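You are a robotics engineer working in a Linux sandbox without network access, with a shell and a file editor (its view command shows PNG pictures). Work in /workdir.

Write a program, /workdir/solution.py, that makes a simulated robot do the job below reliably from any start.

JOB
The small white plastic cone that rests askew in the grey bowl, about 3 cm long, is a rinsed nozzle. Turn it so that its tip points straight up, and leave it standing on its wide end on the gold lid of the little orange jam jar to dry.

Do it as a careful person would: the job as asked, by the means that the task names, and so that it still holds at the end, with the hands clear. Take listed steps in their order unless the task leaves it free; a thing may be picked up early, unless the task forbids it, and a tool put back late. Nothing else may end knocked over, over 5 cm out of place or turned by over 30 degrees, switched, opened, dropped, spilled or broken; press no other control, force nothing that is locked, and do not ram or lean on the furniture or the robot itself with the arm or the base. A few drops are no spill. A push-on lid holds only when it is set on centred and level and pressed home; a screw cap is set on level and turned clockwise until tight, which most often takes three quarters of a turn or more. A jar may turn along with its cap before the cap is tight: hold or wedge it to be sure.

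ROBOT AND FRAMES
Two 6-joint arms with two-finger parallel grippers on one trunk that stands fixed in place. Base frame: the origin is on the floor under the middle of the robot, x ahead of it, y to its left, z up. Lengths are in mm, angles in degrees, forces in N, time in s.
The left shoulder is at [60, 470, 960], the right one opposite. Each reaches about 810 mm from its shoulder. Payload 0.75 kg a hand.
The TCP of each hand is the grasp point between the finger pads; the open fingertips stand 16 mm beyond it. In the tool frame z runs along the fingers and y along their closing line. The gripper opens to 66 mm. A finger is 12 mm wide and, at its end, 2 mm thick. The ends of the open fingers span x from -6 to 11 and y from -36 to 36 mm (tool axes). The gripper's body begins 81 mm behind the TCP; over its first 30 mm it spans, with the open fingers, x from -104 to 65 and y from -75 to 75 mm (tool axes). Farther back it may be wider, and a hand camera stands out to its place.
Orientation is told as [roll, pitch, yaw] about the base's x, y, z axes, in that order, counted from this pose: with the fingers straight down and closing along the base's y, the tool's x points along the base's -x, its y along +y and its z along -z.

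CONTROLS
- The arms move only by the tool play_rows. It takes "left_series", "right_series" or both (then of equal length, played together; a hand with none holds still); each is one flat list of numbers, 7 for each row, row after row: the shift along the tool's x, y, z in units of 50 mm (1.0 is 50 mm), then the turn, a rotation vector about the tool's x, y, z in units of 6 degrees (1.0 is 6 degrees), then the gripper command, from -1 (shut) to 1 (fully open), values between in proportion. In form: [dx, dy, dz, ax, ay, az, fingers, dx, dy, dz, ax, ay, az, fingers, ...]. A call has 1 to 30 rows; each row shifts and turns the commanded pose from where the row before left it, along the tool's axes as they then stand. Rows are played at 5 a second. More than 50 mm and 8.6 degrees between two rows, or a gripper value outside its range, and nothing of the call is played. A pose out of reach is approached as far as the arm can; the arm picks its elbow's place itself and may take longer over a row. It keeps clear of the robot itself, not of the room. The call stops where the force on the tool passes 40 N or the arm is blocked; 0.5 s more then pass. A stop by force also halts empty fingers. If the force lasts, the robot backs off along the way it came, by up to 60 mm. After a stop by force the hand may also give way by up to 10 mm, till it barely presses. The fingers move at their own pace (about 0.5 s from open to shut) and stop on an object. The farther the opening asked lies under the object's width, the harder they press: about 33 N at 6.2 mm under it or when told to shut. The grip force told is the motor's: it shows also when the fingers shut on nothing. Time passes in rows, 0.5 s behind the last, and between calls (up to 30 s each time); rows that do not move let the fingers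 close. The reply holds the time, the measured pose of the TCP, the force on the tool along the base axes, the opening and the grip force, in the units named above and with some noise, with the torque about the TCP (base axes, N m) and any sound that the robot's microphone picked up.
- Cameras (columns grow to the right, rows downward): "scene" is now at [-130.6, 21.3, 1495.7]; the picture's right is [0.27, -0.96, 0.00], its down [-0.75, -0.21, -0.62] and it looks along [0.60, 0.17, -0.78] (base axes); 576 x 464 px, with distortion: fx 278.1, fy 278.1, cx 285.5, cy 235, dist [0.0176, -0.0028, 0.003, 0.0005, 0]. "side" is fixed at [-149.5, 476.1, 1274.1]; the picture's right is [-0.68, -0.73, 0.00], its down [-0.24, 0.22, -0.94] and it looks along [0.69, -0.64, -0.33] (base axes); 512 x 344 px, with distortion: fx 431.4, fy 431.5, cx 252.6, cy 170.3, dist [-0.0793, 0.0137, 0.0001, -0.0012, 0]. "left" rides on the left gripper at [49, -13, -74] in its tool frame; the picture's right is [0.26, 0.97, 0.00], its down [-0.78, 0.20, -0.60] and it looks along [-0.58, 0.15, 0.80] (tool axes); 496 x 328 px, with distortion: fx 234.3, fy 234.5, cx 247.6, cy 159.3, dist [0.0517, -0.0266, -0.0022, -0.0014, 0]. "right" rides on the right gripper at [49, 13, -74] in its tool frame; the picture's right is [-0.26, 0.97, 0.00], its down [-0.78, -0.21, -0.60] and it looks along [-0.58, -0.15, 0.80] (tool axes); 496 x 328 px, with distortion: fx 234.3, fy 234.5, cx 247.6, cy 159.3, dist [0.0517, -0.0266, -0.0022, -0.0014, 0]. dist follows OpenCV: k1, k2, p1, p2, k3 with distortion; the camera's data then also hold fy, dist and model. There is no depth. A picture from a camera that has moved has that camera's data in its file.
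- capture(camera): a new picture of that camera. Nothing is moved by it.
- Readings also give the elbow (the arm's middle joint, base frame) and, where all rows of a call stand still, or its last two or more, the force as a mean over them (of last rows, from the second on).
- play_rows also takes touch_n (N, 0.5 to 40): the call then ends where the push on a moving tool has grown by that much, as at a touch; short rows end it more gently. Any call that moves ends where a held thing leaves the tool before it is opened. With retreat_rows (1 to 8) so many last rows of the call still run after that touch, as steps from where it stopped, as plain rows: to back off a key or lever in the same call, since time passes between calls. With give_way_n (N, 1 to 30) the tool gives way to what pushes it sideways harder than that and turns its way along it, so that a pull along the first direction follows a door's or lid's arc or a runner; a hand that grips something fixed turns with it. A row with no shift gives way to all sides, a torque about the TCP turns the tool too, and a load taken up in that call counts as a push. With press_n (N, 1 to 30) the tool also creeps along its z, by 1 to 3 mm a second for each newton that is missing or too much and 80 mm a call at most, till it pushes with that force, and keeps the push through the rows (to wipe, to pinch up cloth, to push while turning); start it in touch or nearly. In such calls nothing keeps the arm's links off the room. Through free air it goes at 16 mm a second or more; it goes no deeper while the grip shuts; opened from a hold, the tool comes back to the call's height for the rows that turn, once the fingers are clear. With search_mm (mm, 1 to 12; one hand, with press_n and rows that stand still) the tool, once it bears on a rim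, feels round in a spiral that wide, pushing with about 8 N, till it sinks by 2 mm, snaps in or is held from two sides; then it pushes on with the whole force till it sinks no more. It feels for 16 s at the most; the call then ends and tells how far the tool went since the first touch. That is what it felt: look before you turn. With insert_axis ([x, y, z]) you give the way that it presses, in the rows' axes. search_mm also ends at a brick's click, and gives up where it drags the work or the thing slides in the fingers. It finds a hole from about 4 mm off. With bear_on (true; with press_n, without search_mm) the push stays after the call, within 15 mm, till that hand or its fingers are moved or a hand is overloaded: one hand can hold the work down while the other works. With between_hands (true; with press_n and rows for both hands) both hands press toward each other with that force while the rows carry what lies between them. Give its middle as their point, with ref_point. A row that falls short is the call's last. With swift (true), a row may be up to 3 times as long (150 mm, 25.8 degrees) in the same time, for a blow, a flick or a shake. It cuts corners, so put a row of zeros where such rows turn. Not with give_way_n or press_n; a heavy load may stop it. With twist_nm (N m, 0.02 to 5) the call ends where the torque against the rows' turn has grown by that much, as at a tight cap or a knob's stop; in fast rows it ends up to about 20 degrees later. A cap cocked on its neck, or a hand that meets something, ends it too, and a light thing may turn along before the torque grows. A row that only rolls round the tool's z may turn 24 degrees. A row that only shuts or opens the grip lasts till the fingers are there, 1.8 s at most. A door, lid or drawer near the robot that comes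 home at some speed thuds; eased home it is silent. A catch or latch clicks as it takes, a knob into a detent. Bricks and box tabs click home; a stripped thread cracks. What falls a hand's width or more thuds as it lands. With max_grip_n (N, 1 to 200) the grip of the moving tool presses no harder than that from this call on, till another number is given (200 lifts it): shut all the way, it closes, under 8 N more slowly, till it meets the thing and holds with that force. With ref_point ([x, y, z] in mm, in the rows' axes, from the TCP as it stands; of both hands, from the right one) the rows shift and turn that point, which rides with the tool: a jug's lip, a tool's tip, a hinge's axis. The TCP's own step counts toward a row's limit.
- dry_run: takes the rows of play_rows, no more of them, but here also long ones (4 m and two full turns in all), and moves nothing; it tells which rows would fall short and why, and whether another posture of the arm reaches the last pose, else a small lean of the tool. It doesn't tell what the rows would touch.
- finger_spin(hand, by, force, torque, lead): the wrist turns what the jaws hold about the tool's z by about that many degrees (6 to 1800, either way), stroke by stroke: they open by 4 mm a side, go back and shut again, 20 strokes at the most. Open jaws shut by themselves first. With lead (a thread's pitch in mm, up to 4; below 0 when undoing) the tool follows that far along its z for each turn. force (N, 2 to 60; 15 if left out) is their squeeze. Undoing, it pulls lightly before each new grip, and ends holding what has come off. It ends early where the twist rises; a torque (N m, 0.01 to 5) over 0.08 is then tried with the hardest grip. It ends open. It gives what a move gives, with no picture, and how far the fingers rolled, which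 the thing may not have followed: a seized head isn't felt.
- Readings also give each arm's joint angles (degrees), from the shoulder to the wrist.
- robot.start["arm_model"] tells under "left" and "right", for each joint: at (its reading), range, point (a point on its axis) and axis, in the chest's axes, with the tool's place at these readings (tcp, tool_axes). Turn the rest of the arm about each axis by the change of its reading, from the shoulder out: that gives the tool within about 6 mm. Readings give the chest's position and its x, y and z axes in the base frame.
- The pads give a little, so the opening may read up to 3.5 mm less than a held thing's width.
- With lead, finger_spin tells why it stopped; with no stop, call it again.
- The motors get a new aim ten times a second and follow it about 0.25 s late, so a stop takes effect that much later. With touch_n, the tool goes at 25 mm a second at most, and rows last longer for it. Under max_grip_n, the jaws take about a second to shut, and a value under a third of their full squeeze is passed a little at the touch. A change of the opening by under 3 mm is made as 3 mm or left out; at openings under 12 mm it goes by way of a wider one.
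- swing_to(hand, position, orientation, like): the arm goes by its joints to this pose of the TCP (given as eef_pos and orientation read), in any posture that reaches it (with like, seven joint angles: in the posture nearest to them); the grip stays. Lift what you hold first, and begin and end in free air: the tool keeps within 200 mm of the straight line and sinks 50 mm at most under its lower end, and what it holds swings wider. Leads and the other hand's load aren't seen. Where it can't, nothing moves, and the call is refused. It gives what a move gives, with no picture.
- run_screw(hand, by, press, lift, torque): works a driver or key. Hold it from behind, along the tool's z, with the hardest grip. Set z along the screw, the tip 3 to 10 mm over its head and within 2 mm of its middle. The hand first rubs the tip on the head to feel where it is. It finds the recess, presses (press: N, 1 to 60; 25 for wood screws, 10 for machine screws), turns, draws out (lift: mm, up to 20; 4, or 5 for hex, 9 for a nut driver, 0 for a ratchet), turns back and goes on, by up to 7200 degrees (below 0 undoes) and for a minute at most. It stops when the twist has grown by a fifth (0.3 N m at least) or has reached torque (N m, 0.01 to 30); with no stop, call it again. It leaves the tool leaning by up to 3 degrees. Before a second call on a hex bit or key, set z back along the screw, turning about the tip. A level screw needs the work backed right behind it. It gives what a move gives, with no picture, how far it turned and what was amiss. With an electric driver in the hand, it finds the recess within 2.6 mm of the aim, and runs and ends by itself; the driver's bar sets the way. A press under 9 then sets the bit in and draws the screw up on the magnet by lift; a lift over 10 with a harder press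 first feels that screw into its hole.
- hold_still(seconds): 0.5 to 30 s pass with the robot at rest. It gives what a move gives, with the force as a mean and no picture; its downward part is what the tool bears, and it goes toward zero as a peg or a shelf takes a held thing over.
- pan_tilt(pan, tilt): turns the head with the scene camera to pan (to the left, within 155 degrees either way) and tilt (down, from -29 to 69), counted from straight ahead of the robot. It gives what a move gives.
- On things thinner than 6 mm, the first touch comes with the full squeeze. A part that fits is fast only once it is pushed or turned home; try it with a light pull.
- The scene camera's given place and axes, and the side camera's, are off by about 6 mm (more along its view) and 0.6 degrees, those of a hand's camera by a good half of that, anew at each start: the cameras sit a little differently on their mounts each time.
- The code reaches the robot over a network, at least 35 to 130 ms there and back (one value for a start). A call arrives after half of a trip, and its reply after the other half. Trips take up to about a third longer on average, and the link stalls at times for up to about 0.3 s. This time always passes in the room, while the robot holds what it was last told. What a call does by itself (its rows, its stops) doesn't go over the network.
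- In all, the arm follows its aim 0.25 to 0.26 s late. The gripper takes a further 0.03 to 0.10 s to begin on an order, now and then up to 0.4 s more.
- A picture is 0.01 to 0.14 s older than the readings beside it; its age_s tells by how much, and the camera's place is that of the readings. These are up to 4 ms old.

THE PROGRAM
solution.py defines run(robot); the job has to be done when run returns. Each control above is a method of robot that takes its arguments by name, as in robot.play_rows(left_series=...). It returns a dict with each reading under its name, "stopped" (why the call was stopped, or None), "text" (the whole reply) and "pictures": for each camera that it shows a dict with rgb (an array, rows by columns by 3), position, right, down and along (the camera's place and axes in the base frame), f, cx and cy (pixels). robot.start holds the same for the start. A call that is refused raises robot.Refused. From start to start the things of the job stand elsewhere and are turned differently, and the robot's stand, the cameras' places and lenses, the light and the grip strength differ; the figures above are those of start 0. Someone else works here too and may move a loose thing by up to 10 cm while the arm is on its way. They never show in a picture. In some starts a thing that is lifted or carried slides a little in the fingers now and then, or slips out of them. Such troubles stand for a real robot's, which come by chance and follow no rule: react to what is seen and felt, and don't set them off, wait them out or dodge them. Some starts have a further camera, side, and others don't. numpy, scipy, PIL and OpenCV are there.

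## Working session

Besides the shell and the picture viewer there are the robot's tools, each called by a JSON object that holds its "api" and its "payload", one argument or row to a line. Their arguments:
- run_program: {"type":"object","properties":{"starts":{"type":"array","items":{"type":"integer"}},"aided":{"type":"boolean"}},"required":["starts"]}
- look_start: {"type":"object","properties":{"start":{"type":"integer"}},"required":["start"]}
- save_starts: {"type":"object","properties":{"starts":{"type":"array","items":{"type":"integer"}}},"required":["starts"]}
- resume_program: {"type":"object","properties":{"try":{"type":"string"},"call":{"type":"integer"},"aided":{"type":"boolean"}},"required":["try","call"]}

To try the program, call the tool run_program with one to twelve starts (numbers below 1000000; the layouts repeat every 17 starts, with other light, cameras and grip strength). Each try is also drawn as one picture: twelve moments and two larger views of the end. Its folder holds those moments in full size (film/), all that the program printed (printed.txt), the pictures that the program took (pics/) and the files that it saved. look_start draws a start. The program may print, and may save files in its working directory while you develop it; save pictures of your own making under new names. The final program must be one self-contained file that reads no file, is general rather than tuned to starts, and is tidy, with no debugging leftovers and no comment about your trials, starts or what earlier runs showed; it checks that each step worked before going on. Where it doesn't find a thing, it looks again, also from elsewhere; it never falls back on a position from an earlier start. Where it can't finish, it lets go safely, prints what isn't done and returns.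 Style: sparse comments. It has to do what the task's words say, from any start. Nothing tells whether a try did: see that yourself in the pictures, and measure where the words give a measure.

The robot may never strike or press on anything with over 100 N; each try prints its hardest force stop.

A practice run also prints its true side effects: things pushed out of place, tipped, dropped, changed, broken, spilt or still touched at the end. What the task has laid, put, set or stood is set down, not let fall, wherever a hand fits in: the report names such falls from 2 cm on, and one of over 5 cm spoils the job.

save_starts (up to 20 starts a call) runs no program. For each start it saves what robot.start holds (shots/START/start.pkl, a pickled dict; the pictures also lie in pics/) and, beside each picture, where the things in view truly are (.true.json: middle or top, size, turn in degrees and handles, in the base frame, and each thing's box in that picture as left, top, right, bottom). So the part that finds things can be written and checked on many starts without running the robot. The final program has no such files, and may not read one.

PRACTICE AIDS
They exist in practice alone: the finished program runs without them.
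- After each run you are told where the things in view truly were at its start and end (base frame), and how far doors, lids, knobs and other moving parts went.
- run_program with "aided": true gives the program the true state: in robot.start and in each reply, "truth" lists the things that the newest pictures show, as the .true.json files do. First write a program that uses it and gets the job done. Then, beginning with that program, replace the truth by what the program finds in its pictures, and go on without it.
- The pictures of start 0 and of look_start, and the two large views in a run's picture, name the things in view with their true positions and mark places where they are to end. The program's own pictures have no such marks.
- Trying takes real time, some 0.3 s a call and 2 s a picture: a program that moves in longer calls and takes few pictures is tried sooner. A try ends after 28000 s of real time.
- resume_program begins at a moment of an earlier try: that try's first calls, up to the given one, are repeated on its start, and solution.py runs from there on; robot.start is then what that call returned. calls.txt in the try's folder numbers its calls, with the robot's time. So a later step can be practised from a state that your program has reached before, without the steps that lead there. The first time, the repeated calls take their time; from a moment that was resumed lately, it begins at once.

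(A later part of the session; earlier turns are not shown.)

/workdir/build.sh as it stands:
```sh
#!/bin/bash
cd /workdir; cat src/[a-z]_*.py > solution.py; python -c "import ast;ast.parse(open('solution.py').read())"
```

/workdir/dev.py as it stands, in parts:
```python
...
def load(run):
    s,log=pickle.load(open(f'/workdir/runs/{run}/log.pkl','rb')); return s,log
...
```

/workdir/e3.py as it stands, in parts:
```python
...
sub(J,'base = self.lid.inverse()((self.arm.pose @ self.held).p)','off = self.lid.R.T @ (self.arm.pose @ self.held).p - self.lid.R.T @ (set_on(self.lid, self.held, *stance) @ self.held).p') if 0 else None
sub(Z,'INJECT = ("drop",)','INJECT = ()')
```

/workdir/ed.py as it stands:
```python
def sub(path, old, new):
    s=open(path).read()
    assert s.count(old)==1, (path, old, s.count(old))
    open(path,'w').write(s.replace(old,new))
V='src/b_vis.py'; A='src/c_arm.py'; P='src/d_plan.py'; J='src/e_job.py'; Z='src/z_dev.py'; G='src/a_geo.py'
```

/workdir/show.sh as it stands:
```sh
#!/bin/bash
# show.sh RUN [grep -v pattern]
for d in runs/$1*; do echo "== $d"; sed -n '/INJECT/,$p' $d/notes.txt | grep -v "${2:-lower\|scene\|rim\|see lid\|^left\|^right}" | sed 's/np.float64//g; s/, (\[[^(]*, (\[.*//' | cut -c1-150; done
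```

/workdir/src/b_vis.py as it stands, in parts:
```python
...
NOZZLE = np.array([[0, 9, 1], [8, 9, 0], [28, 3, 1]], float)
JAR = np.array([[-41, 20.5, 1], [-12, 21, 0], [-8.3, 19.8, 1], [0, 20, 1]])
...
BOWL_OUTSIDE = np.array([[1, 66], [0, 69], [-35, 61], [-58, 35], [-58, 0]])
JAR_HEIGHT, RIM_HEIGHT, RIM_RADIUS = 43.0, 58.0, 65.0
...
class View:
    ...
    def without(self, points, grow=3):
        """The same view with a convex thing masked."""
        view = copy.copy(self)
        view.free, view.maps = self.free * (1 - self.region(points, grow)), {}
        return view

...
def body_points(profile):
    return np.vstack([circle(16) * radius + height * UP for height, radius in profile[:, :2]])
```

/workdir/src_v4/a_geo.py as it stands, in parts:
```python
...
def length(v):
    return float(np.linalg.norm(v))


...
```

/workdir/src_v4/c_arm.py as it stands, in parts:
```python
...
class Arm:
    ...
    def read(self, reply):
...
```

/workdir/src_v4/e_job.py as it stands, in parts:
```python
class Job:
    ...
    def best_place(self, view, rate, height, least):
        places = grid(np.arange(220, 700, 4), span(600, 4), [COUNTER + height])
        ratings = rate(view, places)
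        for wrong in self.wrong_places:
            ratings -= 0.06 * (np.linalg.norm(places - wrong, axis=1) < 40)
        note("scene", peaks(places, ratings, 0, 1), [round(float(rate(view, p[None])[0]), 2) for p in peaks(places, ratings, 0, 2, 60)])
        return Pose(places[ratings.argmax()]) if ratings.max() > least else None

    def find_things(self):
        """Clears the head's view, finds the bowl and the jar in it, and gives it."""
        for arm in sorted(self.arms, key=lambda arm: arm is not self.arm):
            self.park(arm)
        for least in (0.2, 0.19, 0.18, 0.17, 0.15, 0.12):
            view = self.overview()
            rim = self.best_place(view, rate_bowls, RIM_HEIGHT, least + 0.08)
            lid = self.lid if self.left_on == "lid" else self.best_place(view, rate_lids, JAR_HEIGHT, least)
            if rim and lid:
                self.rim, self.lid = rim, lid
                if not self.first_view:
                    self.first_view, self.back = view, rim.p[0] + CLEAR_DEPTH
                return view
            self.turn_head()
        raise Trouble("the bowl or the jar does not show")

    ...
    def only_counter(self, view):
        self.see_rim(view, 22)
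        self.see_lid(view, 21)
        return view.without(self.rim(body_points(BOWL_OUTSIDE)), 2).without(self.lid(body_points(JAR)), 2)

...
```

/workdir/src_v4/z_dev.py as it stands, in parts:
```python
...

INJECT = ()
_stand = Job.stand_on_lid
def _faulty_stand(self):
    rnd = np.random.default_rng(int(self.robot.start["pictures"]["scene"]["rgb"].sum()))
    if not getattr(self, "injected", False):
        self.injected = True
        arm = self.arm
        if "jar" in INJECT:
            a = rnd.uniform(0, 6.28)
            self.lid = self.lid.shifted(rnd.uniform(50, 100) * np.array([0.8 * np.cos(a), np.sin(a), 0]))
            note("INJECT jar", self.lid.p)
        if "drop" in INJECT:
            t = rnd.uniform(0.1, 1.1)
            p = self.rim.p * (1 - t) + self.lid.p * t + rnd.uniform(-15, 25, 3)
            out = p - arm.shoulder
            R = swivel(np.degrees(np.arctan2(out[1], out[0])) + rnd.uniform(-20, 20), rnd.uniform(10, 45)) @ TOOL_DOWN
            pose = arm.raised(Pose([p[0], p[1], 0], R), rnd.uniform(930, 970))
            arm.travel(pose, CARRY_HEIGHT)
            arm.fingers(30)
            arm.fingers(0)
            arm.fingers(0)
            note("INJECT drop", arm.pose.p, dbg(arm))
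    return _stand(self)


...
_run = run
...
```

```bash
cd /workdir; for d in runs/012*; do echo "== $d"; grep -v "lower\|stance\|open\| rim\|strays" $d/notes.txt | sed 's/np.float64//g; s/\[ */[/g; s/  */ /g; s/^\[[0-9]*\] //' | awk '
/^scene/{sc=sc" "$(NF-1)$NF; next}
/^in bowl/{n=split($0,a,"] "); ib=ib" | "a[3]"]"; next}
/^grip/{g=g" "$2" "$3$4; next}
/^far|^near/{f=f" "$1":"$NF; next}
/^at grasp/{ag=ag" "$3" "$4" "$5; next}
/^held/{h=h" "$5"/"$7; next}
/^see lid/{n=split($0,a,"] "); l=l" "a[3]; next}
/^base/{b=b" "$4" "$5" "$6; next}
/^loose/{lo=lo" "$5" "$(NF-1)"/"$NF; next}
END{print " scene"sc" bowl"ib" grip"g; print " "f" grasp"ag" held"h; print "  lid"l; print "  base"b" loose"lo}'; done
```

```text
== runs/012_start102
 scene [0.45,0.19] [0.31,0.16] [0.46,0.2] [0.31,0.16] bowl | 0.73 [0.78 0.7 0.71]] | 0.75 [0.76 0.76 0.73]] grip left ((-3.850392660210555),np.int64(13)) left ((3.1875174210142103),np.int64(18))
  far:0.20 far:0.77 far:0.79 near:0.68 grasp [0.5 0.32 -0.31] held 18.50/0.74 19.81/0.74 20.24/0.75 21.36/0.76 24.90/0.77
  lid [0.53, 0.18, 0.56, 0.18] [0.64, 0.18, 0.64, 0.18] [0.57, 0.18] [0.55, 0.17] [0.67, 0.16, 0.67, 0.16]
  base [-0.61 -0.49 0.82] loose 0.48 0.70/0.53
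== runs/012_start103
 scene [0.41,0.24] [0.27,0.16] bowl | 0.77 [0.79 0.75 0.76]] grip left ((8.203069190679056),np.int64(8))
  far:0.83 far:0.82 near:0.79 grasp [-0.78 -0.02 -0.1 held 8.45/0.69 8.22/0.77 7.93/0.77 7.44/0.77 14.76/0.79
  lid [0.68, 0.13, 0.68, 0.13] [0.71, 0.16, 0.71, 0.16] [0.68, 0.19] [0.67, 0.19] [0.62, 0.16, 0.62, 0.16]
  base [0.55 -1.16 3.56] loose 0.64 0.74/0.58
== runs/012_start104
 scene [0.39,0.25] [0.31,0.16] bowl | 0.72 [0.79 0.67 0.71]] grip left ((9.104487226019973),np.int64(13))
  far:0.80 near:0.72 grasp [0.49 0.7 -1.09] held 13.05/0.70 12.98/0.76 12.89/0.75 12.30/0.78 15.41/0.77
  lid [0.76, 0.15, 0.76, 0.15] [0.73, 0.17, 0.73, 0.17] [0.7, 0.19] [0.66, 0.2] [0.63, 0.18, 0.62, 0.19]
  base [0.74 -1.56 -1.43] loose 0.44 0.71/0.54
== runs/012_start105
 scene [0.4,0.23] [0.28,0.16] bowl | 0.72 [0.72 0.72 0.71]] grip right ((6.828045640254413),np.int64(8))
  far:0.79 far:0.78 near:0.74 grasp [-0.42 0.61 0.79] held 10.43/0.73 ]/1.22 10.42/0.75 10.29/0.75 9.29/0.72
  lid [0.61, 0.14, 0.65, 0.12] [0.68, 0.14, 0.68, 0.14] [0.69, 0.16] [0.64, 0.18] [0.62, 0.14, 0.62, 0.14]
  base [0.8 0.26 -1.51] loose 0.84 0.75/0.57
== runs/012_start106
 scene [0.44,0.24] [0.3,0.18] [0.43,0.25] [0.3,0.17] bowl | 0.76 [0.74 0.75 0.79]] | 0.78 [0.75 0.8 0.79]] grip right ((9.168987378493862),np.int64(13)) right ((14.911815388808838),np.int64(18))
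  far:0.25 far:0.81 far:0.81 near:0.69 grasp [-0.58 -0.51 0.31] held 20.31/0.77 19.38/0.71 19.22/0.74 19.06/0.79 21.01/0.78
  lid [0.68, 0.16, 0.68, 0.16] [0.71, 0.19, 0.71, 0.19] [0.66, 0.21] [0.68, 0.19] [0.67, 0.16, 0.67, 0.16]
  base [2.35 -1.31 -1.14] loose 0.73 0.78/0.57
== runs/012_start107
 scene [0.41,0.27] [0.24,0.17] bowl | 0.70 [0.68 0.74 0.68]] grip right ((8.456105045799173),np.int64(13))
  far:0.72 near:0.67 grasp [0.18 -1.29 -1.61] held 12.20/0.71 ]/-1.11 11.37/0.67 11.14/0.72 12.81/0.72
  lid [0.65, 0.15, 0.69, 0.16] [0.69, 0.19, 0.69, 0.19] [0.68, 0.2] [0.66, 0.21] [0.69, 0.16, 0.26, 0.02]
  base [-0.02 -0.29 1. loose 0.78 0.80/0.62
== runs/012_start108
 scene [0.43,0.24] [0.29,0.17] bowl | 0.76 [0.78 0.74 0.76]] grip left ((3.7562668581449037),np.int64(13))
  far:0.79 far:0.80 near:0.75 grasp [0.67 0.71 -0.28] held 11.50/0.80 10.51/0.79 10.19/0.77 9.97/0.79 10.16/0.79
  lid [0.73, 0.15, 0.73, 0.15] [0.72, 0.17, 0.72, 0.17] [0.68, 0.19] [0.64, 0.19] [0.63, 0.2, 0.63, 0.2]
  base [-1.16 1.65 1.63] loose 0.61 0.77/0.60
== runs/012_start109
 scene [0.45,0.22] [0.3,0.17] bowl | 0.79 [0.82 0.77 0.78]] grip left ((-2.073724456045272),np.int64(8))
  far:0.87 near:0.78 grasp [0.22 0.74 -0.44] held 12.38/0.75 ]/-0.38 12.32/0.79 12.20/0.83 18.05/0.82
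  lid [0.7, 0.15, 0.7, 0.15] [0.73, 0.17, 0.73, 0.17] [0.69, 0.19] [0.66, 0.19] [0.69, 0.18, 0.69, 0.18]
  base [0.74 -0.19 -0.35] loose 0.64 0.77/0.56
== runs/012_start110
 scene [0.44,0.27] [0.29,0.16] bowl | 0.73 [0.79 0.68 0.73]] grip left ((6.828869585299002),np.int64(13))
  far:0.79 far:0.79 near:0.73 grasp [-0.66 -0.96 0.65] held 14.97/0.64 14.70/0.74 14.21/0.80 14.78/0.76 16.59/0.76
  lid [0.68, 0.15, 0.68, 0.15] [0.68, 0.16, 0.68, 0.16] [0.67, 0.18] [0.61, 0.19] [0.63, 0.17, 0.63, 0.17]
  base [-1.29 1.31 -1.55] loose 0.50 0.74/0.56
== runs/012_start111
 scene [0.42,0.2] [0.31,0.17] bowl | 0.66 [0.72 0.61 0.67]] grip left ((7.6512068113874845),np.int64(13))
  far:0.76 far:0.74 near:0.68 grasp [0.14 -0.2 0.34] held 11.25/0.60 12.29/0.73 11.75/0.69 12.48/0.66 14.23/0.66
  lid [0.6, 0.17, 0.59, 0.17] [0.63, 0.15, 0.63, 0.15] [0.65, 0.18] [0.61, 0.18] [0.54, 0.17, 0.54, 0.17]
  base [1.31 -0.44 -1.72] loose ] 0.70/0.56
== runs/012_start112
 scene [0.44,0.2] [0.31,0.16] [0.44,0.2] [0.31,0.17] bowl | 0.73 [0.77 0.72 0.7 ]] | 0.76 [0.73 0.77 0.77]] grip left ((8.948628152512168),np.int64(13)) left ((16.83731775212508),np.int64(13))
  far:0.24 far:0.82 far:0.81 near:0.65 grasp [-0.08 0.55 -0.43] held 15.55/0.75 15.12/0.79 15.16/0.79 15.01/0.75 17.92/0.78
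  lid [0.71, 0.15, 0.71, 0.15] [0.72, 0.16, 0.71, 0.17] [0.69, 0.18] [0.67, 0.2] [0.71, 0.18, 0.71, 0.18]
  base [-0.8 1.08 -1.68] loose 0.68 0.76/0.57
== runs/012_start113
 scene [0.44,0.23] [0.28,0.16] bowl | 0.77 [0.79 0.74 0.79]] grip left ((8.612503885785976),np.int64(13))
  far:0.82 far:0.80 near:0.74 grasp [-0.2 -0.34 0.31] held 13.69/0.71 12.99/0.85 12.79/0.84 ]/1.03 14.48/0.79
  lid [0.65, 0.13, 0.65, 0.13] [0.69, 0.15, 0.69, 0.15] [0.69, 0.18] [0.67, 0.19] [0.63, 0.18, 0.63, 0.18]
  base [0.4 1.44 -1.3 loose 0.66 0.77/0.57
```

View /workdir/runs/012_start110/film.png

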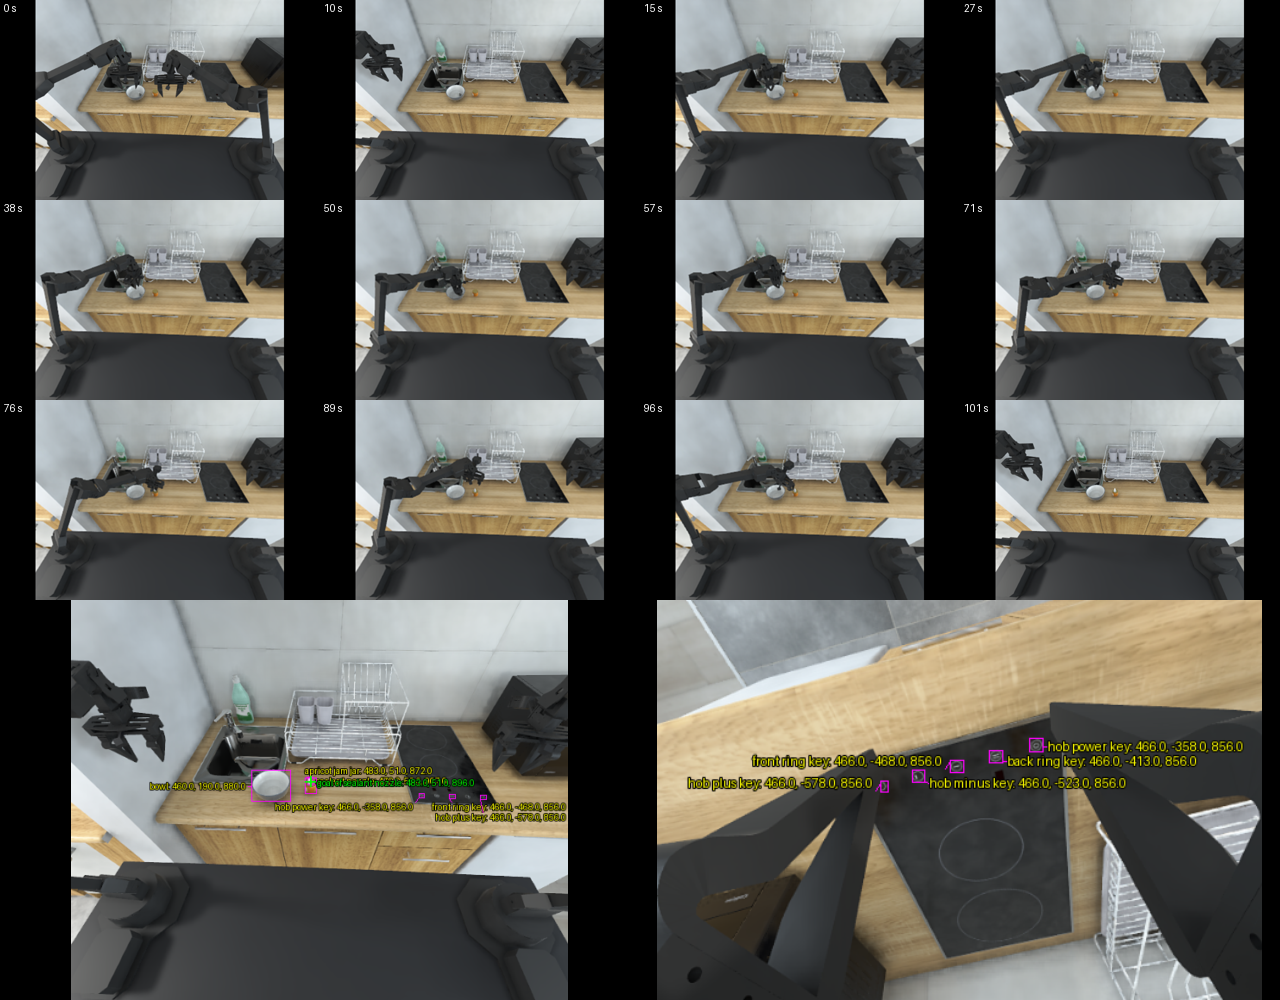

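```bash
cd /workdir && cat > e6.py <<'EOF'
from ed import *
sub(J,'''        for least in (0.2, 0.19, 0.18, 0.17, 0.15, 0.12):
''','''        trusted = self.lid and all(length(self.lid.p - wrong) > 40 for wrong in self.wrong_places)
        for least in (0.2, 0.19, 0.18, 0.17, 0.15, 0.12):
''')
sub(J,'''            lid = self.lid if self.left_on == "lid" else self.best_place(view, rate_lids, JAR_HEIGHT, least)
''','''            # With the nozzle on it the lid barely shows from here.
            lid = self.best_place(view, rate_lids, JAR_HEIGHT, least) or (self.lid if trusted else None)
''')
sub(J,'''        return view.without(self.rim(body_points(BOWL_OUTSIDE)), 2).without(self.lid(body_points(JAR)), 2)''',
'''        jar = np.vstack([body_points(JAR), body_points(NOZZLE)])
        return view.without(self.rim(body_points(BOWL_OUTSIDE)), 2).without(self.lid(jar), 2)''')
sub(Z,'INJECT = ()','INJECT = ("drop",)')
sub(Z,'t = rnd.uniform(0.1, 1.1)','t = rnd.uniform(0.45, 1.1)')
EOF
python e6.py && ./build.sh && sed -n '1,215p' src/e_job.py
```

```text
class Job:
    def __init__(self, robot):
        self.robot = robot
        self.arms = [Arm(robot, "left"), Arm(robot, "right")]
        self.rim = self.lid = self.first_view = self.back = None
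        self.held = None
        self.last_at = None
        self.left_on = None
        self.wrong_places = []
        self.head_turns = 0

    def park(self, arm):
        goal = Pose([330, 450 * arm.sign, 1120], TOOL_DOWN)
        if length(arm.pose.p - goal.p) > 30:
            arm.travel(goal, SAFE_HEIGHT)

    def use(self, arm):
        if arm is not self.arm:
            self.park(self.arm)
        self.arm = arm

    def best_arm(self, place, extra=0):
        """The arm that best reaches both a place and the jar, and the distance that it needs."""
        needs = [arm.reserve + max(length((place - arm.shoulder)[:2]) + extra,
                                   min(length((self.lid.p - arm.shoulder)[:2]), 700)) for arm in self.arms]
        return self.arms[np.argmin(needs)], min(needs)

    def surroundings(self, counter, rim_slack, lid_slack):
        return Surroundings(counter, self.rim, self.lid, self.back, rim_slack, lid_slack)

    def around_jar(self):
        return self.surroundings(self.lid @ Pose(-JAR_HEIGHT * UP), 12, 0)

    def overview(self):
        return View(self.robot.capture(camera="scene")["pictures"]["scene"])

    def turn_head(self):
        pan, tilt = [(0, 50), (22, 45), (-22, 45), (0, 60), (0, 35)][self.head_turns % 5]
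        self.head_turns += 1
        self.robot.pan_tilt(pan=pan, tilt=tilt)

    def best_place(self, view, rate, height, least):
        places = grid(np.arange(220, 700, 4), span(600, 4), [COUNTER + height])
        ratings = rate(view, places)
        for wrong in self.wrong_places:
            ratings -= 0.06 * (np.linalg.norm(places - wrong, axis=1) < 40)
        note("scene", peaks(places, ratings, 0, 1), [round(float(rate(view, p[None])[0]), 2) for p in peaks(places, ratings, 0, 2, 60)])
        return Pose(places[ratings.argmax()]) if ratings.max() > least else None

    def find_things(self):
        """Clears the head's view, finds the bowl and the jar in it, and gives it."""
        for arm in sorted(self.arms, key=lambda arm: arm is not self.arm):
            self.park(arm)
        trusted = self.lid and all(length(self.lid.p - wrong) > 40 for wrong in self.wrong_places)
        for least in (0.2, 0.19, 0.18, 0.17, 0.15, 0.12):
            view = self.overview()
            rim = self.best_place(view, rate_bowls, RIM_HEIGHT, least + 0.08)
            # With the nozzle on it the lid barely shows from here.
            lid = self.best_place(view, rate_lids, JAR_HEIGHT, least) or (self.lid if trusted else None)
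            if rim and lid:
                self.rim, self.lid = rim, lid
                if not self.first_view:
                    self.first_view, self.back = view, rim.p[0] + CLEAR_DEPTH
                return view
            self.turn_head()
        raise Trouble("the bowl or the jar does not show")

    def look_at(self, target, distance, stances):
        """Looks at a target with the open hand, in that stance in which the least is in the way."""
        arm, things = self.arm, self.surroundings(Pose(COUNTER * UP), 0, 0)
        poses = [pose for pose in (arm.looking_at(target, distance, *stance) for stance in stances) if pose]
        poses = [pose for pose in poses if things.gap(pose(arm.body[0])).min() > 10]
        if not poses:
            return None
        if arm.width < 60:
            arm.fingers(66)
        arm.travel(max(poses, key=lambda pose: min(sight(arm, pose, target, things), 12)), SAFE_HEIGHT)
        return arm.look()

    def see_rim(self, view, search):
        rim = find_rim(view, self.rim, search)
        note("rim", rim and rim.p - self.rim.p, rim and np.degrees(turn_of(rim.R))[:2])
        self.rim = rim or self.rim
        return rim is not None

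    def see_lid(self, view, search):
        lid = find_lid(view, self.lid, search)
        self.lid = lid or self.lid
        return lid is not None

    def inside_bowl(self, view):
        view.free = view.free * view.region(self.rim(circle(40) * RIM_RADIUS), -4)
        return view

    def only_counter(self, view):
        self.see_rim(view, 22)
        self.see_lid(view, 21)
        jar = np.vstack([body_points(JAR), body_points(NOZZLE)])
        return view.without(self.rim(body_points(BOWL_OUTSIDE)), 2).without(self.lid(jar), 2)

    def search_bowl(self):
        self.use(self.best_arm(self.rim.p, 40)[0])
        views = []
        for roll in (-38, 38, 0):
            view = self.look_at(self.rim.p - 28 * UP, 190, [(0, 0, roll)])
            if view and not self.see_rim(view, 30 if views else 44):
                self.wrong_places.append(self.rim.p)
                raise Trouble("the bowl is not where it was seen")
            views += [self.inside_bowl(view).within(self.rim)] if view else []
        if not views:
            self.wrong_places.append(self.rim.p)
            raise Trouble("the hand cannot look into the bowl")
        nozzle, score = find_in_bowl(views)
        each = [outline_score([view], NOZZLE, nozzle.p[None], nozzle.R[None, :, 2])[0] for view in views]
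        note("in bowl", nozzle.p, np.degrees(nozzle.R[:, 2]), score, np.array(each))
        if score > 0.5 and min(each) > 0.35:
            return self.rim @ nozzle
        if max(each) > 0.6:
            raise Trouble("the nozzle does not lie still")
        return None

    def search_lid(self):
        """Looks from the side, since from above a standing nozzle is hard to tell from a lying one."""
        seen = 0
        for swing, lean in ((0, 28), (40, 28), (-40, 28), (0, 10)):
            view = self.look_at(self.lid.p + 10 * UP, 170, [(swing, lean)])
            if view and self.see_lid(view, 120):
                nozzle, seen = find_loose(view, self.lid, 18, 1.5), seen + 1
                if nozzle or seen == 2:
                    return nozzle
        if not seen:
            self.left_on = None
            self.wrong_places.append(self.lid.p)
            raise Trouble("the jar is not where it was seen")
        return None

    def search_counter(self, place):
        """Looks down on the counter about a place, and then from the side at whatever shows white there."""
        place = np.r_[min(place[0], self.back - 40), place[1], COUNTER]
        self.use(self.best_arm(place)[0])
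        view = self.look_at(place + 10 * UP, 210, [(swing, lean) for lean in (0, 25) for swing in SWINGS])
        for spot in white_spots(self.only_counter(view), Pose(place), 100) if view else []:
            note("white", spot)
            view = self.look_at(spot + 10 * UP, 170, [(swing, lean) for lean in (28, 10) for swing in SWINGS])
            nozzle = view and find_loose(self.only_counter(view), Pose(spot), 24, 8)
            if nozzle:
                return nozzle
        return None

    def strays(self, view):
        """Places on the counter where something small and white has turned up."""
        places = grid(np.arange(160, self.back, 3), span(600, 3), [COUNTER + 10])
        places = places[np.linalg.norm((places - self.rim.p)[:, :2], axis=1) < 450]
        earlier = np.max([rate_whites(self.first_view, places + by) for by in [0, *circle(6) * 7]], 0)
        ratings = rate_whites(view, places) - 1.5 * earlier.clip(0)
        note("strays", peaks(places, ratings, 0.12, 3), ratings.max())
        return peaks(places, ratings, 0.12, 3)

    def searches(self, view):
        """Searches one place after the other, the likeliest first. Yields what was found there, and on what."""
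        if self.left_on == "lid":
            yield self.search_lid(), "lid"
        if self.left_on == "counter":
            yield self.search_counter(self.last_at), "counter"
        self.left_on = None
        for place in self.strays(view) if self.last_at is not None else []:
            yield self.search_counter(place), "counter"
        yield self.search_bowl(), "bowl"
        middle = self.rim.p if self.last_at is None else self.last_at
        yield self.search_counter(middle), "counter"
        self.use(self.best_arm(self.lid.p)[0])
        yield self.search_lid(), "lid"
        for place in middle + circle(6) * 140:
            yield self.search_counter(place), "counter"

    def find_nozzle(self, view):
        """Gives the nozzle's pose as the working arm sees it, and what it rests on."""
        for nozzle, support in self.searches(view):
            if nozzle:
                self.left_on, self.last_at = support, nozzle.p
                return nozzle, support
        raise Trouble("the nozzle does not show")

    def outlook(self, arm):
        """Rates a lean of the grip by how well the nozzle can then be stood on the lid."""
        return lru_cache(None)(lambda lean: max(plan_place(arm, grip(lean), self.lid, self.around_jar())[0], -25))

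    def choose_grip(self, nozzle, support):
        """Picks the arm, and gives the lean and the hand's pose of its grip."""
        floor = Pose(nozzle(body_points(NOZZLE))[:, 2].min() * UP)
        things = {"bowl": self.surroundings(self.rim @ Pose(-RIM_HEIGHT * UP), 0, 12),
                  "lid": self.surroundings(floor.shifted(-JAR_HEIGHT * UP), 6, -3),
                  "counter": self.surroundings(floor, 2, 4)}[support]
        arm, plan = self.arm, plan_pick(self.arm, nozzle, things, self.outlook(self.arm))
        if plan[0] < -8:
            other = self.arms[arm is self.arms[0]]
            second = plan_pick(other, nozzle, things, self.outlook(other))
            if second[0] > plan[0]:
                arm, plan = other, second
        note("grip", arm.side, plan[:2], plan[2] and np.degrees([np.arctan2(plan[2].R[1, 2], plan[2].R[0, 2]), plan[2].R[2, 1], np.arccos(-plan[2].R[2, 2])]))
        if plan[2] is None:
            raise Trouble("the fingers find no way to the nozzle")
        self.use(arm)
        return plan[1:]

    def follow(self, nozzle, in_bowl, near):
        """The nozzle's pose in a new picture, taken on the way to it."""
        view = self.arm.look()
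        if in_bowl:
            in_rim = self.rim.inverse() @ nozzle
            if not near and not self.see_rim(view, 22):
                raise Trouble("the bowl has moved")
```

{"api": "run_program", "payload": {
  "starts": [42,43,44,45,46,47],
  "aided": true
}}

```text
start 42: the program ran to its end; ended at 209 s after 107 calls; force stops 0; side effects: nozzle spare was dropped, not set down; picture: runs/013_start42/film.png
truly, at the start (base frame, mm): sealant nozzle middle [466.0, 165.0, 873.0], turned 179.0 degrees; apricot jam jar middle [483.0, 51.0, 872.0], turned 147.0 degrees; bowl middle [460.0, 190.0, 880.0], turned 180.0 degrees; hob power key middle [466.0, -358.0, 856.0], slid to -0.0 (shut 0.0, open 2.0)
truly, at the end (base frame, mm): sealant nozzle middle [483.0, 53.0, 907.0], turned -100.0 degrees; apricot jam jar middle [483.0, 51.0, 872.0], turned 147.0 degrees; front ring key middle [466.0, -468.0, 856.0], slid to -0.0 (shut 0.0, open 2.0); back ring key middle [466.0, -413.0, 856.0], slid to -0.0 (shut 0.0, open 2.0); hob minus key middle [466.0, -523.0, 856.0], slid to -0.0 (shut 0.0, open 2.0); hob power key middle [466.0, -358.0, 856.0], slid to -0.0 (shut 0.0, open 2.0); hob plus key middle [466.0, -578.0, 856.0], slid to -0.0 (shut 0.0, open 2.0); bowl middle [460.0, 190.0, 880.0], turned 180.0 degrees
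truly, parts that move: hob power key slides from 0 (shut) to 2 (open) mm: -0 at the start, -0 to -0 on the way, -0 at the end; tap spout turns from -28 (shut) to 28 (open) degrees: 0 at the start, 0 to 0 on the way, 0 at the end; front ring key slides from 0 (shut) to 2 (open) mm: -0 at the start, -0 to -0 on the way, -0 at the end; back ring key slides from 0 (shut) to 2 (open) mm: -0 at the start, -0 to -0 on the way, -0 at the end; right sink cupboard door turns from 0 (shut) to 100 (open) degrees: 0 at the start, 0 to 0 on the way, 0 at the end; hob minus key slides from 0 (shut) to 2 (open) mm: -0 at the start, -0 to -0 on the way, -0 at the end; hob plus key slides from 0 (shut) to 2 (open) mm: -0 at the start, -0 to -0 on the way, -0 at the end
Setback: the nozzle is not between the fingers.
Setback: the fingers find no way to the nozzle.
The nozzle stands on the lid.

start 43: the program ran to its end; ended at 252 s after 127 calls; force stops 0; side effects: nozzle spare was dropped, not set down; picture: runs/013_start43/film.png
truly, at the start (base frame, mm): sealant nozzle middle [416.0, 183.0, 873.0], turned 179.0 degrees; apricot jam jar middle [456.0, 77.0, 872.0], turned 106.0 degrees; bowl middle [410.0, 208.0, 880.0], turned -180.0 degrees
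truly, at the end (base frame, mm): sealant nozzle middle [454.0, 75.0, 907.0], turned 100.0 degrees; apricot jam jar middle [456.0, 77.0, 872.0], turned 106.0 degrees; hob minus key middle [416.0, -473.0, 856.0], slid to -0.0 (shut 0.0, open 2.0); front ring key middle [416.0, -418.0, 856.0], slid to -0.0 (shut 0.0, open 2.0); hob plus key middle [416.0, -528.0, 856.0], slid to -0.0 (shut 0.0, open 2.0); back ring key middle [416.0, -363.0, 856.0], slid to -0.0 (shut 0.0, open 2.0); hob power key middle [416.0, -308.0, 856.0], slid to -0.0 (shut 0.0, open 2.0); bowl middle [410.0, 208.0, 880.0], turned -180.0 degrees
truly, parts that move: hob minus key slides from 0 (shut) to 2 (open) mm: -0 at the start, -0 to -0 on the way, -0 at the end; cutlery drawer slides from 0 (shut) to 350 (open) mm: 0 at the start, 0 to 0 on the way, 0 at the end; back ring key slides from 0 (shut) to 2 (open) mm: -0 at the start, -0 to -0 on the way, -0 at the end; hob power key slides from 0 (shut) to 2 (open) mm: -0 at the start, -0 to -0 on the way, -0 at the end; right sink cupboard door turns from 0 (shut) to 100 (open) degrees: 0 at the start, 0 to 0 on the way, 0 at the end; front ring key slides from 0 (shut) to 2 (open) mm: -0 at the start, -0 to -0 on the way, -0 at the end; hob plus key slides from 0 (shut) to 2 (open) mm: -0 at the start, -0 to -0 on the way, -0 at the end
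Setback: the nozzle is not between the fingers.
Setback: the nozzle is not between the fingers.
The nozzle stands on the lid.

start 44: the program ran to its end; ended at 191 s after 98 calls; force stops 0; side effects: none; picture: runs/013_start44/film.png
truly, at the start (base frame, mm): sealant nozzle middle [366.0, 231.0, 873.0], turned 179.0 degrees; apricot jam jar middle [262.0, -20.0, 872.0], turned -173.0 degrees; bowl middle [360.0, 256.0, 880.0], turned 180.0 degrees; hob power key middle [366.0, -308.0, 856.0], slid to -0.0 (shut 0.0, open 2.0); back ring key middle [366.0, -363.0, 856.0], slid to -0.0 (shut 0.0, open 2.0); dish rack middle [703.0, -12.0, 988.0], turned -90.0 degrees
truly, at the end (base frame, mm): sealant nozzle middle [260.0, -21.0, 907.0], turned -107.0 degrees; apricot jam jar middle [262.0, -20.0, 872.0], turned -173.0 degrees; hob minus key middle [366.0, -473.0, 856.0], slid to -0.0 (shut 0.0, open 2.0); front ring key middle [366.0, -418.0, 856.0], slid to -0.0 (shut 0.0, open 2.0); hob plus key middle [366.0, -528.0, 856.0], slid to -0.0 (shut 0.0, open 2.0); back ring key middle [366.0, -363.0, 856.0], slid to -0.0 (shut 0.0, open 2.0); hob power key middle [366.0, -308.0, 856.0], slid to -0.0 (shut 0.0, open 2.0); bowl middle [360.0, 256.0, 880.0], turned 180.0 degrees; cutlery drawer middle [438.0, -377.0, 712.0], slid to 0.0 (shut 0.0, open 350.0); tap spout middle [715.0, 473.0, 902.0], turned to 0.0 degrees (shut -28.0, open 28.0)
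truly, parts that move: hob power key slides from 0 (shut) to 2 (open) mm: -0 at the start, -0 to -0 on the way, -0 at the end; back ring key slides from 0 (shut) to 2 (open) mm: -0 at the start, -0 to -0 on the way, -0 at the end; tap spout turns from -28 (shut) to 28 (open) degrees: 0 at the start, 0 to 0 on the way, 0 at the end; hob minus key slides from 0 (shut) to 2 (open) mm: -0 at the start, -0 to -0 on the way, -0 at the end; front ring key slides from 0 (shut) to 2 (open) mm: -0 at the start, -0 to -0 on the way, -0 at the end; hob plus key slides from 0 (shut) to 2 (open) mm: -0 at the start, -0 to -0 on the way, -0 at the end; cutlery drawer slides from 0 (shut) to 350 (open) mm: 0 at the start, 0 to 0 on the way, 0 at the end; right sink cupboard door turns from 0 (shut) to 100 (open) degrees: 0 at the start, 0 to 0 on the way, 0 at the end
Setback: the nozzle is not between the fingers.
The nozzle stands on the lid.

start 45: the program ran to its end; ended at 260 s after 116 calls; force stops 0; side effects: nozzle spare was dropped, not set down; picture: runs/013_start45/film.png
truly, at the start (base frame, mm): sealant nozzle middle [416.0, 265.0, 873.0], turned 179.0 degrees; apricot jam jar middle [453.0, 137.0, 872.0], turned 146.0 degrees; bowl middle [410.0, 290.0, 880.0], turned 180.0 degrees; back ring key middle [416.0, -313.0, 856.0], slid to -0.0 (shut 0.0, open 2.0); front ring key middle [416.0, -368.0, 856.0], slid to -0.0 (shut 0.0, open 2.0)
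truly, at the end (base frame, mm): sealant nozzle middle [547.0, 98.0, 864.0], turned 7.0 degrees; apricot jam jar middle [453.0, 137.0, 872.0], turned 146.0 degrees; hob plus key middle [416.0, -478.0, 856.0], slid to -0.0 (shut 0.0, open 2.0); hob minus key middle [416.0, -423.0, 856.0], slid to -0.0 (shut 0.0, open 2.0); front ring key middle [416.0, -368.0, 856.0], slid to -0.0 (shut 0.0, open 2.0); bowl middle [410.0, 289.0, 880.0], turned -179.0 degrees; back ring key middle [416.0, -313.0, 856.0], slid to -0.0 (shut 0.0, open 2.0); hob power key middle [416.0, -258.0, 856.0], slid to -0.0 (shut 0.0, open 2.0)
truly, parts that move: back ring key slides from 0 (shut) to 2 (open) mm: -0 at the start, -0 to -0 on the way, -0 at the end; front ring key slides from 0 (shut) to 2 (open) mm: -0 at the start, -0 to -0 on the way, -0 at the end; hob plus key slides from 0 (shut) to 2 (open) mm: -0 at the start, -0 to -0 on the way, -0 at the end; hob minus key slides from 0 (shut) to 2 (open) mm: -0 at the start, -0 to -0 on the way, -0 at the end; tap spout turns from -28 (shut) to 28 (open) degrees: 0 at the start, 0 to 0 on the way, 0 at the end; hob power key slides from 0 (shut) to 2 (open) mm: -0 at the start, -0 to -0 on the way, -0 at the end
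Setback: the nozzle is not between the fingers.
Setback: the fingers find no way to the nozzle.
Setback: the fingers find no way to the nozzle.
Setback: the fingers find no way to the nozzle.
Setback: the fingers find no way to the nozzle.
Setback: the fingers find no way to the nozzle.
Setback: the fingers find no way to the nozzle.
Setback: the fingers find no way to the nozzle.
Setback: the fingers find no way to the nozzle.
Not done: the nozzle does not stand on the lid.

start 46: the program ran to its end; ended at 168 s after 91 calls; force stops 0; side effects: none; picture: runs/013_start46/film.png
truly, at the start (base frame, mm): sealant nozzle middle [466.0, -88.0, 873.0], turned 179.0 degrees; apricot jam jar middle [368.0, -200.0, 872.0], turned 151.0 degrees; bowl middle [460.0, -63.0, 880.0], turned 180.0 degrees; hob power key middle [466.0, -308.0, 856.0], slid to -0.0 (shut 0.0, open 2.0); back ring key middle [466.0, -363.0, 856.0], slid to -0.0 (shut 0.0, open 2.0); front ring key middle [466.0, -418.0, 856.0], slid to -0.0 (shut 0.0, open 2.0); hob minus key middle [466.0, -473.0, 856.0], slid to -0.0 (shut 0.0, open 2.0)
truly, at the end (base frame, mm): sealant nozzle middle [368.0, -199.0, 907.0], turned -22.0 degrees; apricot jam jar middle [368.0, -200.0, 872.0], turned 151.0 degrees; hob minus key middle [466.0, -473.0, 856.0], slid to -0.0 (shut 0.0, open 2.0); front ring key middle [466.0, -418.0, 856.0], slid to -0.0 (shut 0.0, open 2.0); hob plus key middle [466.0, -528.0, 856.0], slid to -0.0 (shut 0.0, open 2.0); back ring key middle [466.0, -363.0, 856.0], slid to -0.0 (shut 0.0, open 2.0); hob power key middle [466.0, -308.0, 856.0], slid to -0.0 (shut 0.0, open 2.0)
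truly, parts that move: hob power key slides from 0 (shut) to 2 (open) mm: -0 at the start, -0 to -0 on the way, -0 at the end; back ring key slides from 0 (shut) to 2 (open) mm: -0 at the start, -0 to -0 on the way, -0 at the end; front ring key slides from 0 (shut) to 2 (open) mm: -0 at the start, -0 to -0 on the way, -0 at the end; hob minus key slides from 0 (shut) to 2 (open) mm: -0 at the start, -0 to -0 on the way, -0 at the end; hob plus key slides from 0 (shut) to 2 (open) mm: -0 at the start, -0 to -0 on the way, -0 at the end; cutlery drawer slides from 0 (shut) to 350 (open) mm: 0 at the start, 0 to 0 on the way, 0 at the end; right sink cupboard door turns from 0 (shut) to 100 (open) degrees: 0 at the start, 0 to 0 on the way, 0 at the end
Setback: the nozzle is not between the fingers.
The nozzle stands on the lid.

start 47: the program ran to its end; ended at 167 s after 93 calls; force stops 0; side effects: nozzle spare was dropped, not set down; picture: runs/013_start47/film.png
truly, at the start (base frame, mm): sealant nozzle middle [416.0, -2.0, 873.0], turned 179.0 degrees; apricot jam jar middle [384.0, -159.0, 872.0], turned 159.0 degrees; hob power key middle [416.0, -258.0, 856.0], slid to -0.0 (shut 0.0, open 2.0); bowl middle [410.0, 23.0, 880.0], turned -180.0 degrees; back ring key middle [416.0, -313.0, 856.0], slid to -0.0 (shut 0.0, open 2.0); front ring key middle [416.0, -368.0, 856.0], slid to -0.0 (shut 0.0, open 2.0); hob minus key middle [416.0, -423.0, 856.0], slid to -0.0 (shut 0.0, open 2.0); hob plus key middle [416.0, -478.0, 856.0], slid to -0.0 (shut 0.0, open 2.0); cutlery drawer middle [488.0, -327.0, 712.0], slid to 0.0 (shut 0.0, open 350.0)
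truly, at the end (base frame, mm): sealant nozzle middle [385.0, -158.0, 907.0], turned 116.0 degrees; apricot jam jar middle [384.0, -159.0, 872.0], turned 159.0 degrees; hob plus key middle [416.0, -478.0, 856.0], slid to -0.0 (shut 0.0, open 2.0); hob minus key middle [416.0, -423.0, 856.0], slid to -0.0 (shut 0.0, open 2.0); front ring key middle [416.0, -368.0, 856.0], slid to -0.0 (shut 0.0, open 2.0); back ring key middle [416.0, -313.0, 856.0], slid to -0.0 (shut 0.0, open 2.0); hob power key middle [416.0, -258.0, 856.0], slid to -0.0 (shut 0.0, open 2.0)
truly, parts that move: hob power key slides from 0 (shut) to 2 (open) mm: -0 at the start, -0 to -0 on the way, -0 at the end; back ring key slides from 0 (shut) to 2 (open) mm: -0 at the start, -0 to -0 on the way, -0 at the end; front ring key slides from 0 (shut) to 2 (open) mm: -0 at the start, -0 to -0 on the way, -0 at the end; hob minus key slides from 0 (shut) to 2 (open) mm: -0 at the start, -0 to -0 on the way, -0 at the end; hob plus key slides from 0 (shut) to 2 (open) mm: -0 at the start, -0 to -0 on the way, -0 at the end; cutlery drawer slides from 0 (shut) to 350 (open) mm: 0 at the start, 0 to 0 on the way, 0 at the end; right sink cupboard door turns from 0 (shut) to 100 (open) degrees: 0 at the start, 0 to 0 on the way, 0 at the end
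Setback: the nozzle is not between the fingers.
The nozzle stands on the lid.
```

```bash
cd /workdir; for s in 42 43; do ./show.sh 013_start$s 'lower\|scene\|rim\|see lid\|stance\|^left\|^right'; done; for s in 44 46 47; do grep "INJECT\|open" runs/013_start$s/notes.txt | cut -c1-80; done;  ./show.sh 013_start45 | head -7
```

```text
== runs/013_start42
[31] INJECT drop [494.9 106.6 977.1] [([541, 64, 857], 107)
[31] TROUBLE the nozzle is not between the fingers
[34] strays [array([547.,  69., 860.])] 0.66
[38] white [538.  63. 850.]
[42] loose [ 3. -6.  0.] 0.52 [ 8.64 -3.32  9.81] [-40.92  37.78 -13.46] 0.54 0.80
[42] grip left (-inf, None) None
[42] TROUBLE the fingers find no way to the nozzle
[48] white [540.64  62.68 850.  ]
[52] loose [ 0. -3.  0.] 0.54 [ 6.3  -2.36  9.47] [-41.61  37.15 -13.09] 0.52 0.79
[52] grip left ((-15.788621750070808), np.int64(80)) [-66.76   0.    23.21]
[59] far [ 3.73  1.38 -1.43] 0.83
[61] far [-0.29  0.01 -0.01] 0.83
[63] near [ 0.48 -0.8   0.4 ] 0.85
[66] at grasp [-0.08  0.95  0.36] [([541, 64, 857], 107)
[67] width 17.60 [([542, 66, 857], 106)
[69] held [10.97 -0.45 15.23] 80.86 7.04 0.82 17.60
[72] held [11.13 -0.35 14.98] 80.74 6.63 0.74 17.60
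[75] held [10.99 -0.34 15.3 ] 81.06 7.10 0.67 17.60
[79] held [10.63 -0.32 15.97] 80.36 6.57 0.76 17.60
[86] held [ 6.41  0.55 18.66] 67.85 1.57 0.70 17.20
[86] base over lid [3.27 2.63 4.22] [([483, 53, 908], 3)
[87] open 28.10 [([483, 53, 907], 0)
[94] loose [-3.  -3.  -0.1] 0.54 [0.63 1.2  0.16] [-0.17 -2.82 57.23] 0.77 0.58
[94] done? [0.63 1.21 0.12] 1.13
== runs/013_start43
[29] INJECT drop [423.9 105.  978.3] [([439, 45, 857], 107)
[29] TROUBLE the nozzle is not between the fingers
[31] strays [array([433.,  36., 860.])] 0.62
[35] white [439.  42. 850.]
[37] loose [ 3. -9.  0.] 0.52 [ 7.47 -7.78 15.46] [-40.21  38.55 -13.41] 0.48 0.72
[37] grip right ((-49.21441585666419), np.int64(150)) [104.39  -9.67  47.04]
[44] far [13.29  6.43 -4.11] 0.49
[46] far [ 2.72  1.53 -0.53] 0.46
[48] far [-0.36  4.08 -2.96] 0.46
[50] far [ 0.03  1.57 -0.32] 0.47
[52] near [-0.15 -0.13  0.68] 0.48
[54] at grasp [ 0.06 -0.83  1.08] [([437, 44, 857], 107)
[55] width 0.00 [([437, 44, 857], 107)
[55] TROUBLE the nozzle is not between the fingers
[62] white [438.2  39.4 850. ]
[66] loose [  9. -12.   0.] 0.50 [ 7.96 -6.56 13.73] [-41.39  36.92 -14.38] 0.46 0.73
[66] grip left ((-22.260522598783773), np.int64(65)) [  9.72 -18.97  44.08]
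[73] far [-0.6  -4.69  0.34] 0.87
[75] far [ 0.81  0.13 -0.63] 0.77
[77] near [-0.49  0.21 -1.6 ] 0.65
[82] at grasp [ 1.64  1.4  -2.48] [([437, 44, 857], 107)
[83] width 18.90 [([437, 44, 857], 106)
[85] held [ 6.38  2.03 14.85] 77.77 -20.73 0.73 18.90
[90] held [ 6.52  1.9  14.75] 76.79 -20.28 0.59 18.90
[92] held [ 6.72  1.71 14.17] 77.13 -19.71 0.61 18.90
[96] held [ 5.78  1.91 16.44] 77.68 -19.91 0.56 18.90
[103] held [ 4.47  1.84 18.13] 69.99 -18.93 0.47 18.70
[103] base over lid [ 4.82 -2.19  3.76] [([460, 69, 909], 18)
[104] open 28.60 [([454, 75, 907], 0)
[112] loose [ 5.99 -9.    0.36] 0.63 [-0.61 -2.85 -0.65] [-2.27  1.52 57.23] 0.75 0.58
[112] done? [-0.63 -2.84 -0.67] 0.66
[30] INJECT drop [309.2 113.6 967.1] [([387, 36, 857], 107), ([262, -20, 872], 0
[77] open 28.10 [([260, -21, 907], 0), ([262, -20, 872], 0), ([360, 256, 880], 0
[28] INJECT drop [ 419.7 -168.1  967.9] [([405, -144, 857], 107), ([368, -200, 8
[70] open 28.00 [([368, -199, 907], 0), ([368, -200, 872], 0), ([460, -63, 880],
[33] INJECT drop [388.  -89.1 977.6] [([362, -107, 857], 107), ([384, -159, 872]
[72] open 28.10 [([385, -158, 907], 0), ([384, -159, 872], 0), ([411, 20, 880], 
== runs/013_start45
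[30] INJECT drop [458.  181.5 954.5] [([547, 98, 864], 0)
[30] TROUBLE the nozzle is not between the fingers
[33] strays [array([547.,  99., 860.])] 0.63
[37] white [557. 102. 850.]
[41] loose [9. 0. 0.] 0.74 [-5.34 -1.99  0.2 ] [-1.36  0.15 57.28] 0.80 0.67
[41] grip left (-inf, None) None
```

```bash
cd /workdir && d=runs/008_start20; cat $d/printed.txt; grep -n "TROUBLE\|open\|width\|done" $d/notes.txt | cut -c1-120; python - <<'EOF'
exec(open('dev.py').read())
s,log=load('008_start20')
w=None
for k,(n,kw,r) in enumerate(log,1):
    if 'right_gripper_width' in r:
        x=(r['left_gripper_width'],r['right_gripper_width'])
        if w and max(abs(x[0]-w[0]),abs(x[1]-w[1]))>4: print(k,n,r['time_s'],x,r['right_eef_pos'],r.get('stopped'))
        w=x
print(len(log))
EOF
tail -3 $d/calls.txt | cut -c1-150
```

```text
Trying again: the nozzle has moved.
Trying again: the jar does not stand still.
Trying again: the jar does not stand still.
Trying again: the jar does not stand still.
Trying again: the right arm was stopped: stopped in row 3 (right hand): the held thing left the tool; the commanded pose is now the measured one.
Trying again: the nozzle is not between the fingers.
Trying again: the right arm was stopped: stopped in row 5 (right hand): the force on the tool passed its limit at 40 N (the readings are from after the stop); the commanded pose is now the measured one.
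Trying again: the right arm was stopped: stopped in row 4 (right hand): the force on the tool passed its limit at 40 N (the readings are from after the stop); the commanded pose is now the measured one.
Trying again: the nozzle has moved.
Not done: the nozzle does not stand on the lid.
10:[18] TROUBLE the nozzle has moved
25:[44] width 16.80 [([461, -88, 871], 0), ([501, -196, 872], 0), ([460, -89, 880], 0)]
83:[88] TROUBLE the jar does not stand still
92:[101] open 28.00 [([453, 47, 864], 0), ([501, -196, 872], 0), ([460, -89, 880], 0)]
105:[126] width 16.80 [([453, 48, 864], 0), ([501, -196, 872], 0), ([460, -89, 880], 0)]
163:[171] TROUBLE the jar does not stand still
173:[186] open 28.00 [([474, -77, 871], 0), ([501, -196, 872], 0), ([460, -89, 880], 0)]
188:[214] width 16.80 [([475, -78, 871], 0), ([501, -196, 872], 0), ([460, -89, 880], 0)]
246:[259] TROUBLE the jar does not stand still
255:[272] open 28.00 [([452, 45, 864], 0), ([501, -196, 872], 0), ([460, -89, 880], 0)]
268:[296] width 16.80 [([453, 45, 865], 0), ([501, -196, 872], 0), ([460, -89, 880], 0)]
296:left_gripper_width: 66.0
303:[315] TROUBLE the right arm was stopped: stopped in row 3 (right hand): the held thing left the tool; the commanded 
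304:[316] TROUBLE the nozzle is not between the fingers
320:left_gripper_width: 66.0
327:[346] TROUBLE the right arm was stopped: stopped in row 5 (right hand): the force on the tool passed its limit at 40
333:left_gripper_width: 66.0
340:[348] TROUBLE the right arm was stopped: stopped in row 4 (right hand): the force on the tool passed its limit at 40
351:[369] TROUBLE the nozzle has moved
15 play_rows 31.5 (66.0, 28.0) [429.9, -104.1, 973.6] None
22 play_rows 50.5 (66.0, 66.0) [326.8, -447.8, 1124.5] None
34 play_rows 74.2 (66.0, 28.0) [431.1, -104.5, 974.1] None
44 play_rows 88.9 (66.0, 16.8) [461.2, -88.4, 875.3] None
101 play_rows 157.0 (66.0, 28.0) [451.6, 44.0, 874.9] None
108 play_rows 173.9 (66.0, 66.0) [323.9, -448.4, 1125.9] None
114 play_rows 187.0 (66.0, 28.0) [424.0, 14.7, 919.1] None
126 play_rows 207.5 (66.0, 16.8) [449.7, 47.6, 869.7] None
186 play_rows 276.3 (66.0, 28.0) [478.1, -77.0, 876.8] None
192 play_rows 290.9 (66.0, 66.0) [324.4, -449.2, 1126.2] None
204 play_rows 314.9 (66.0, 28.4) [429.6, -104.1, 969.8] None
214 play_rows 328.6 (66.0, 16.8) [475.1, -78.5, 873.5] None
272 play_rows 390.1 (66.0, 28.0) [445.9, 45.4, 872.2] None
279 play_rows 406.9 (66.0, 65.6) [322.5, -445.5, 1126.4] None
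285 play_rows 420.1 (66.0, 28.0) [426.0, 11.7, 919.6] None
296 play_rows 439.3 (66.0, 16.8) [448.4, 45.8, 872.5] None
315 play_rows 466.7 (66.0, 0.0) [496.4, -212.1, 966.0] stopped in row 3 (right hand): the held thing left the tool; the commanded pose is now the measured one
320 play_rows 478.7 (66.0, 65.6) [327.0, -450.4, 1123.2] None
364 play_rows 557.4 (28.0, 65.6) [324.4, -449.9, 1118.5] None
372
401 575.3 s play_rows
402 581.9 s play_rows
403 582.7 s play_rows
```

```bash
cd /workdir && grep -n " 46[0-9]\.[0-9] s" runs/008_start20/calls.txt | cut -c1-100; python - <<'EOF'
from ed import *
sub(Z,'INJECT = ("drop",)','INJECT = ()')
sub(Z,'''    try:
        _run(r)''','''    if "arm_model" not in robot.start:
        now, r.start = robot.start, pickle.load(open("/workdir/runs/008_start20/log.pkl", "rb"))[0]
        r.start.pop("truth", None)
        init = Job.__init__

        def patched(self, robot):
            init(self, robot)
            for arm in self.arms:
                arm.read(now)
                arm.aim, arm.aim_q, arm.opening = arm.pose, arm.q, arm.width
            self.arm = self.arms[1]
        Job.__init__ = patched
    try:
        _run(r)''')
EOF
./build.sh
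```

```text
340:340 461.3 s play_rows
341:341 461.4 s capture
342:342 462.3 s capture
343:343 463.7 s play_rows
344:344 463.8 s capture
345:345 464.6 s capture
346:346 466.7 s play_rows
347:347 467.9 s play_rows
348:348 469.2 s play_rows
```

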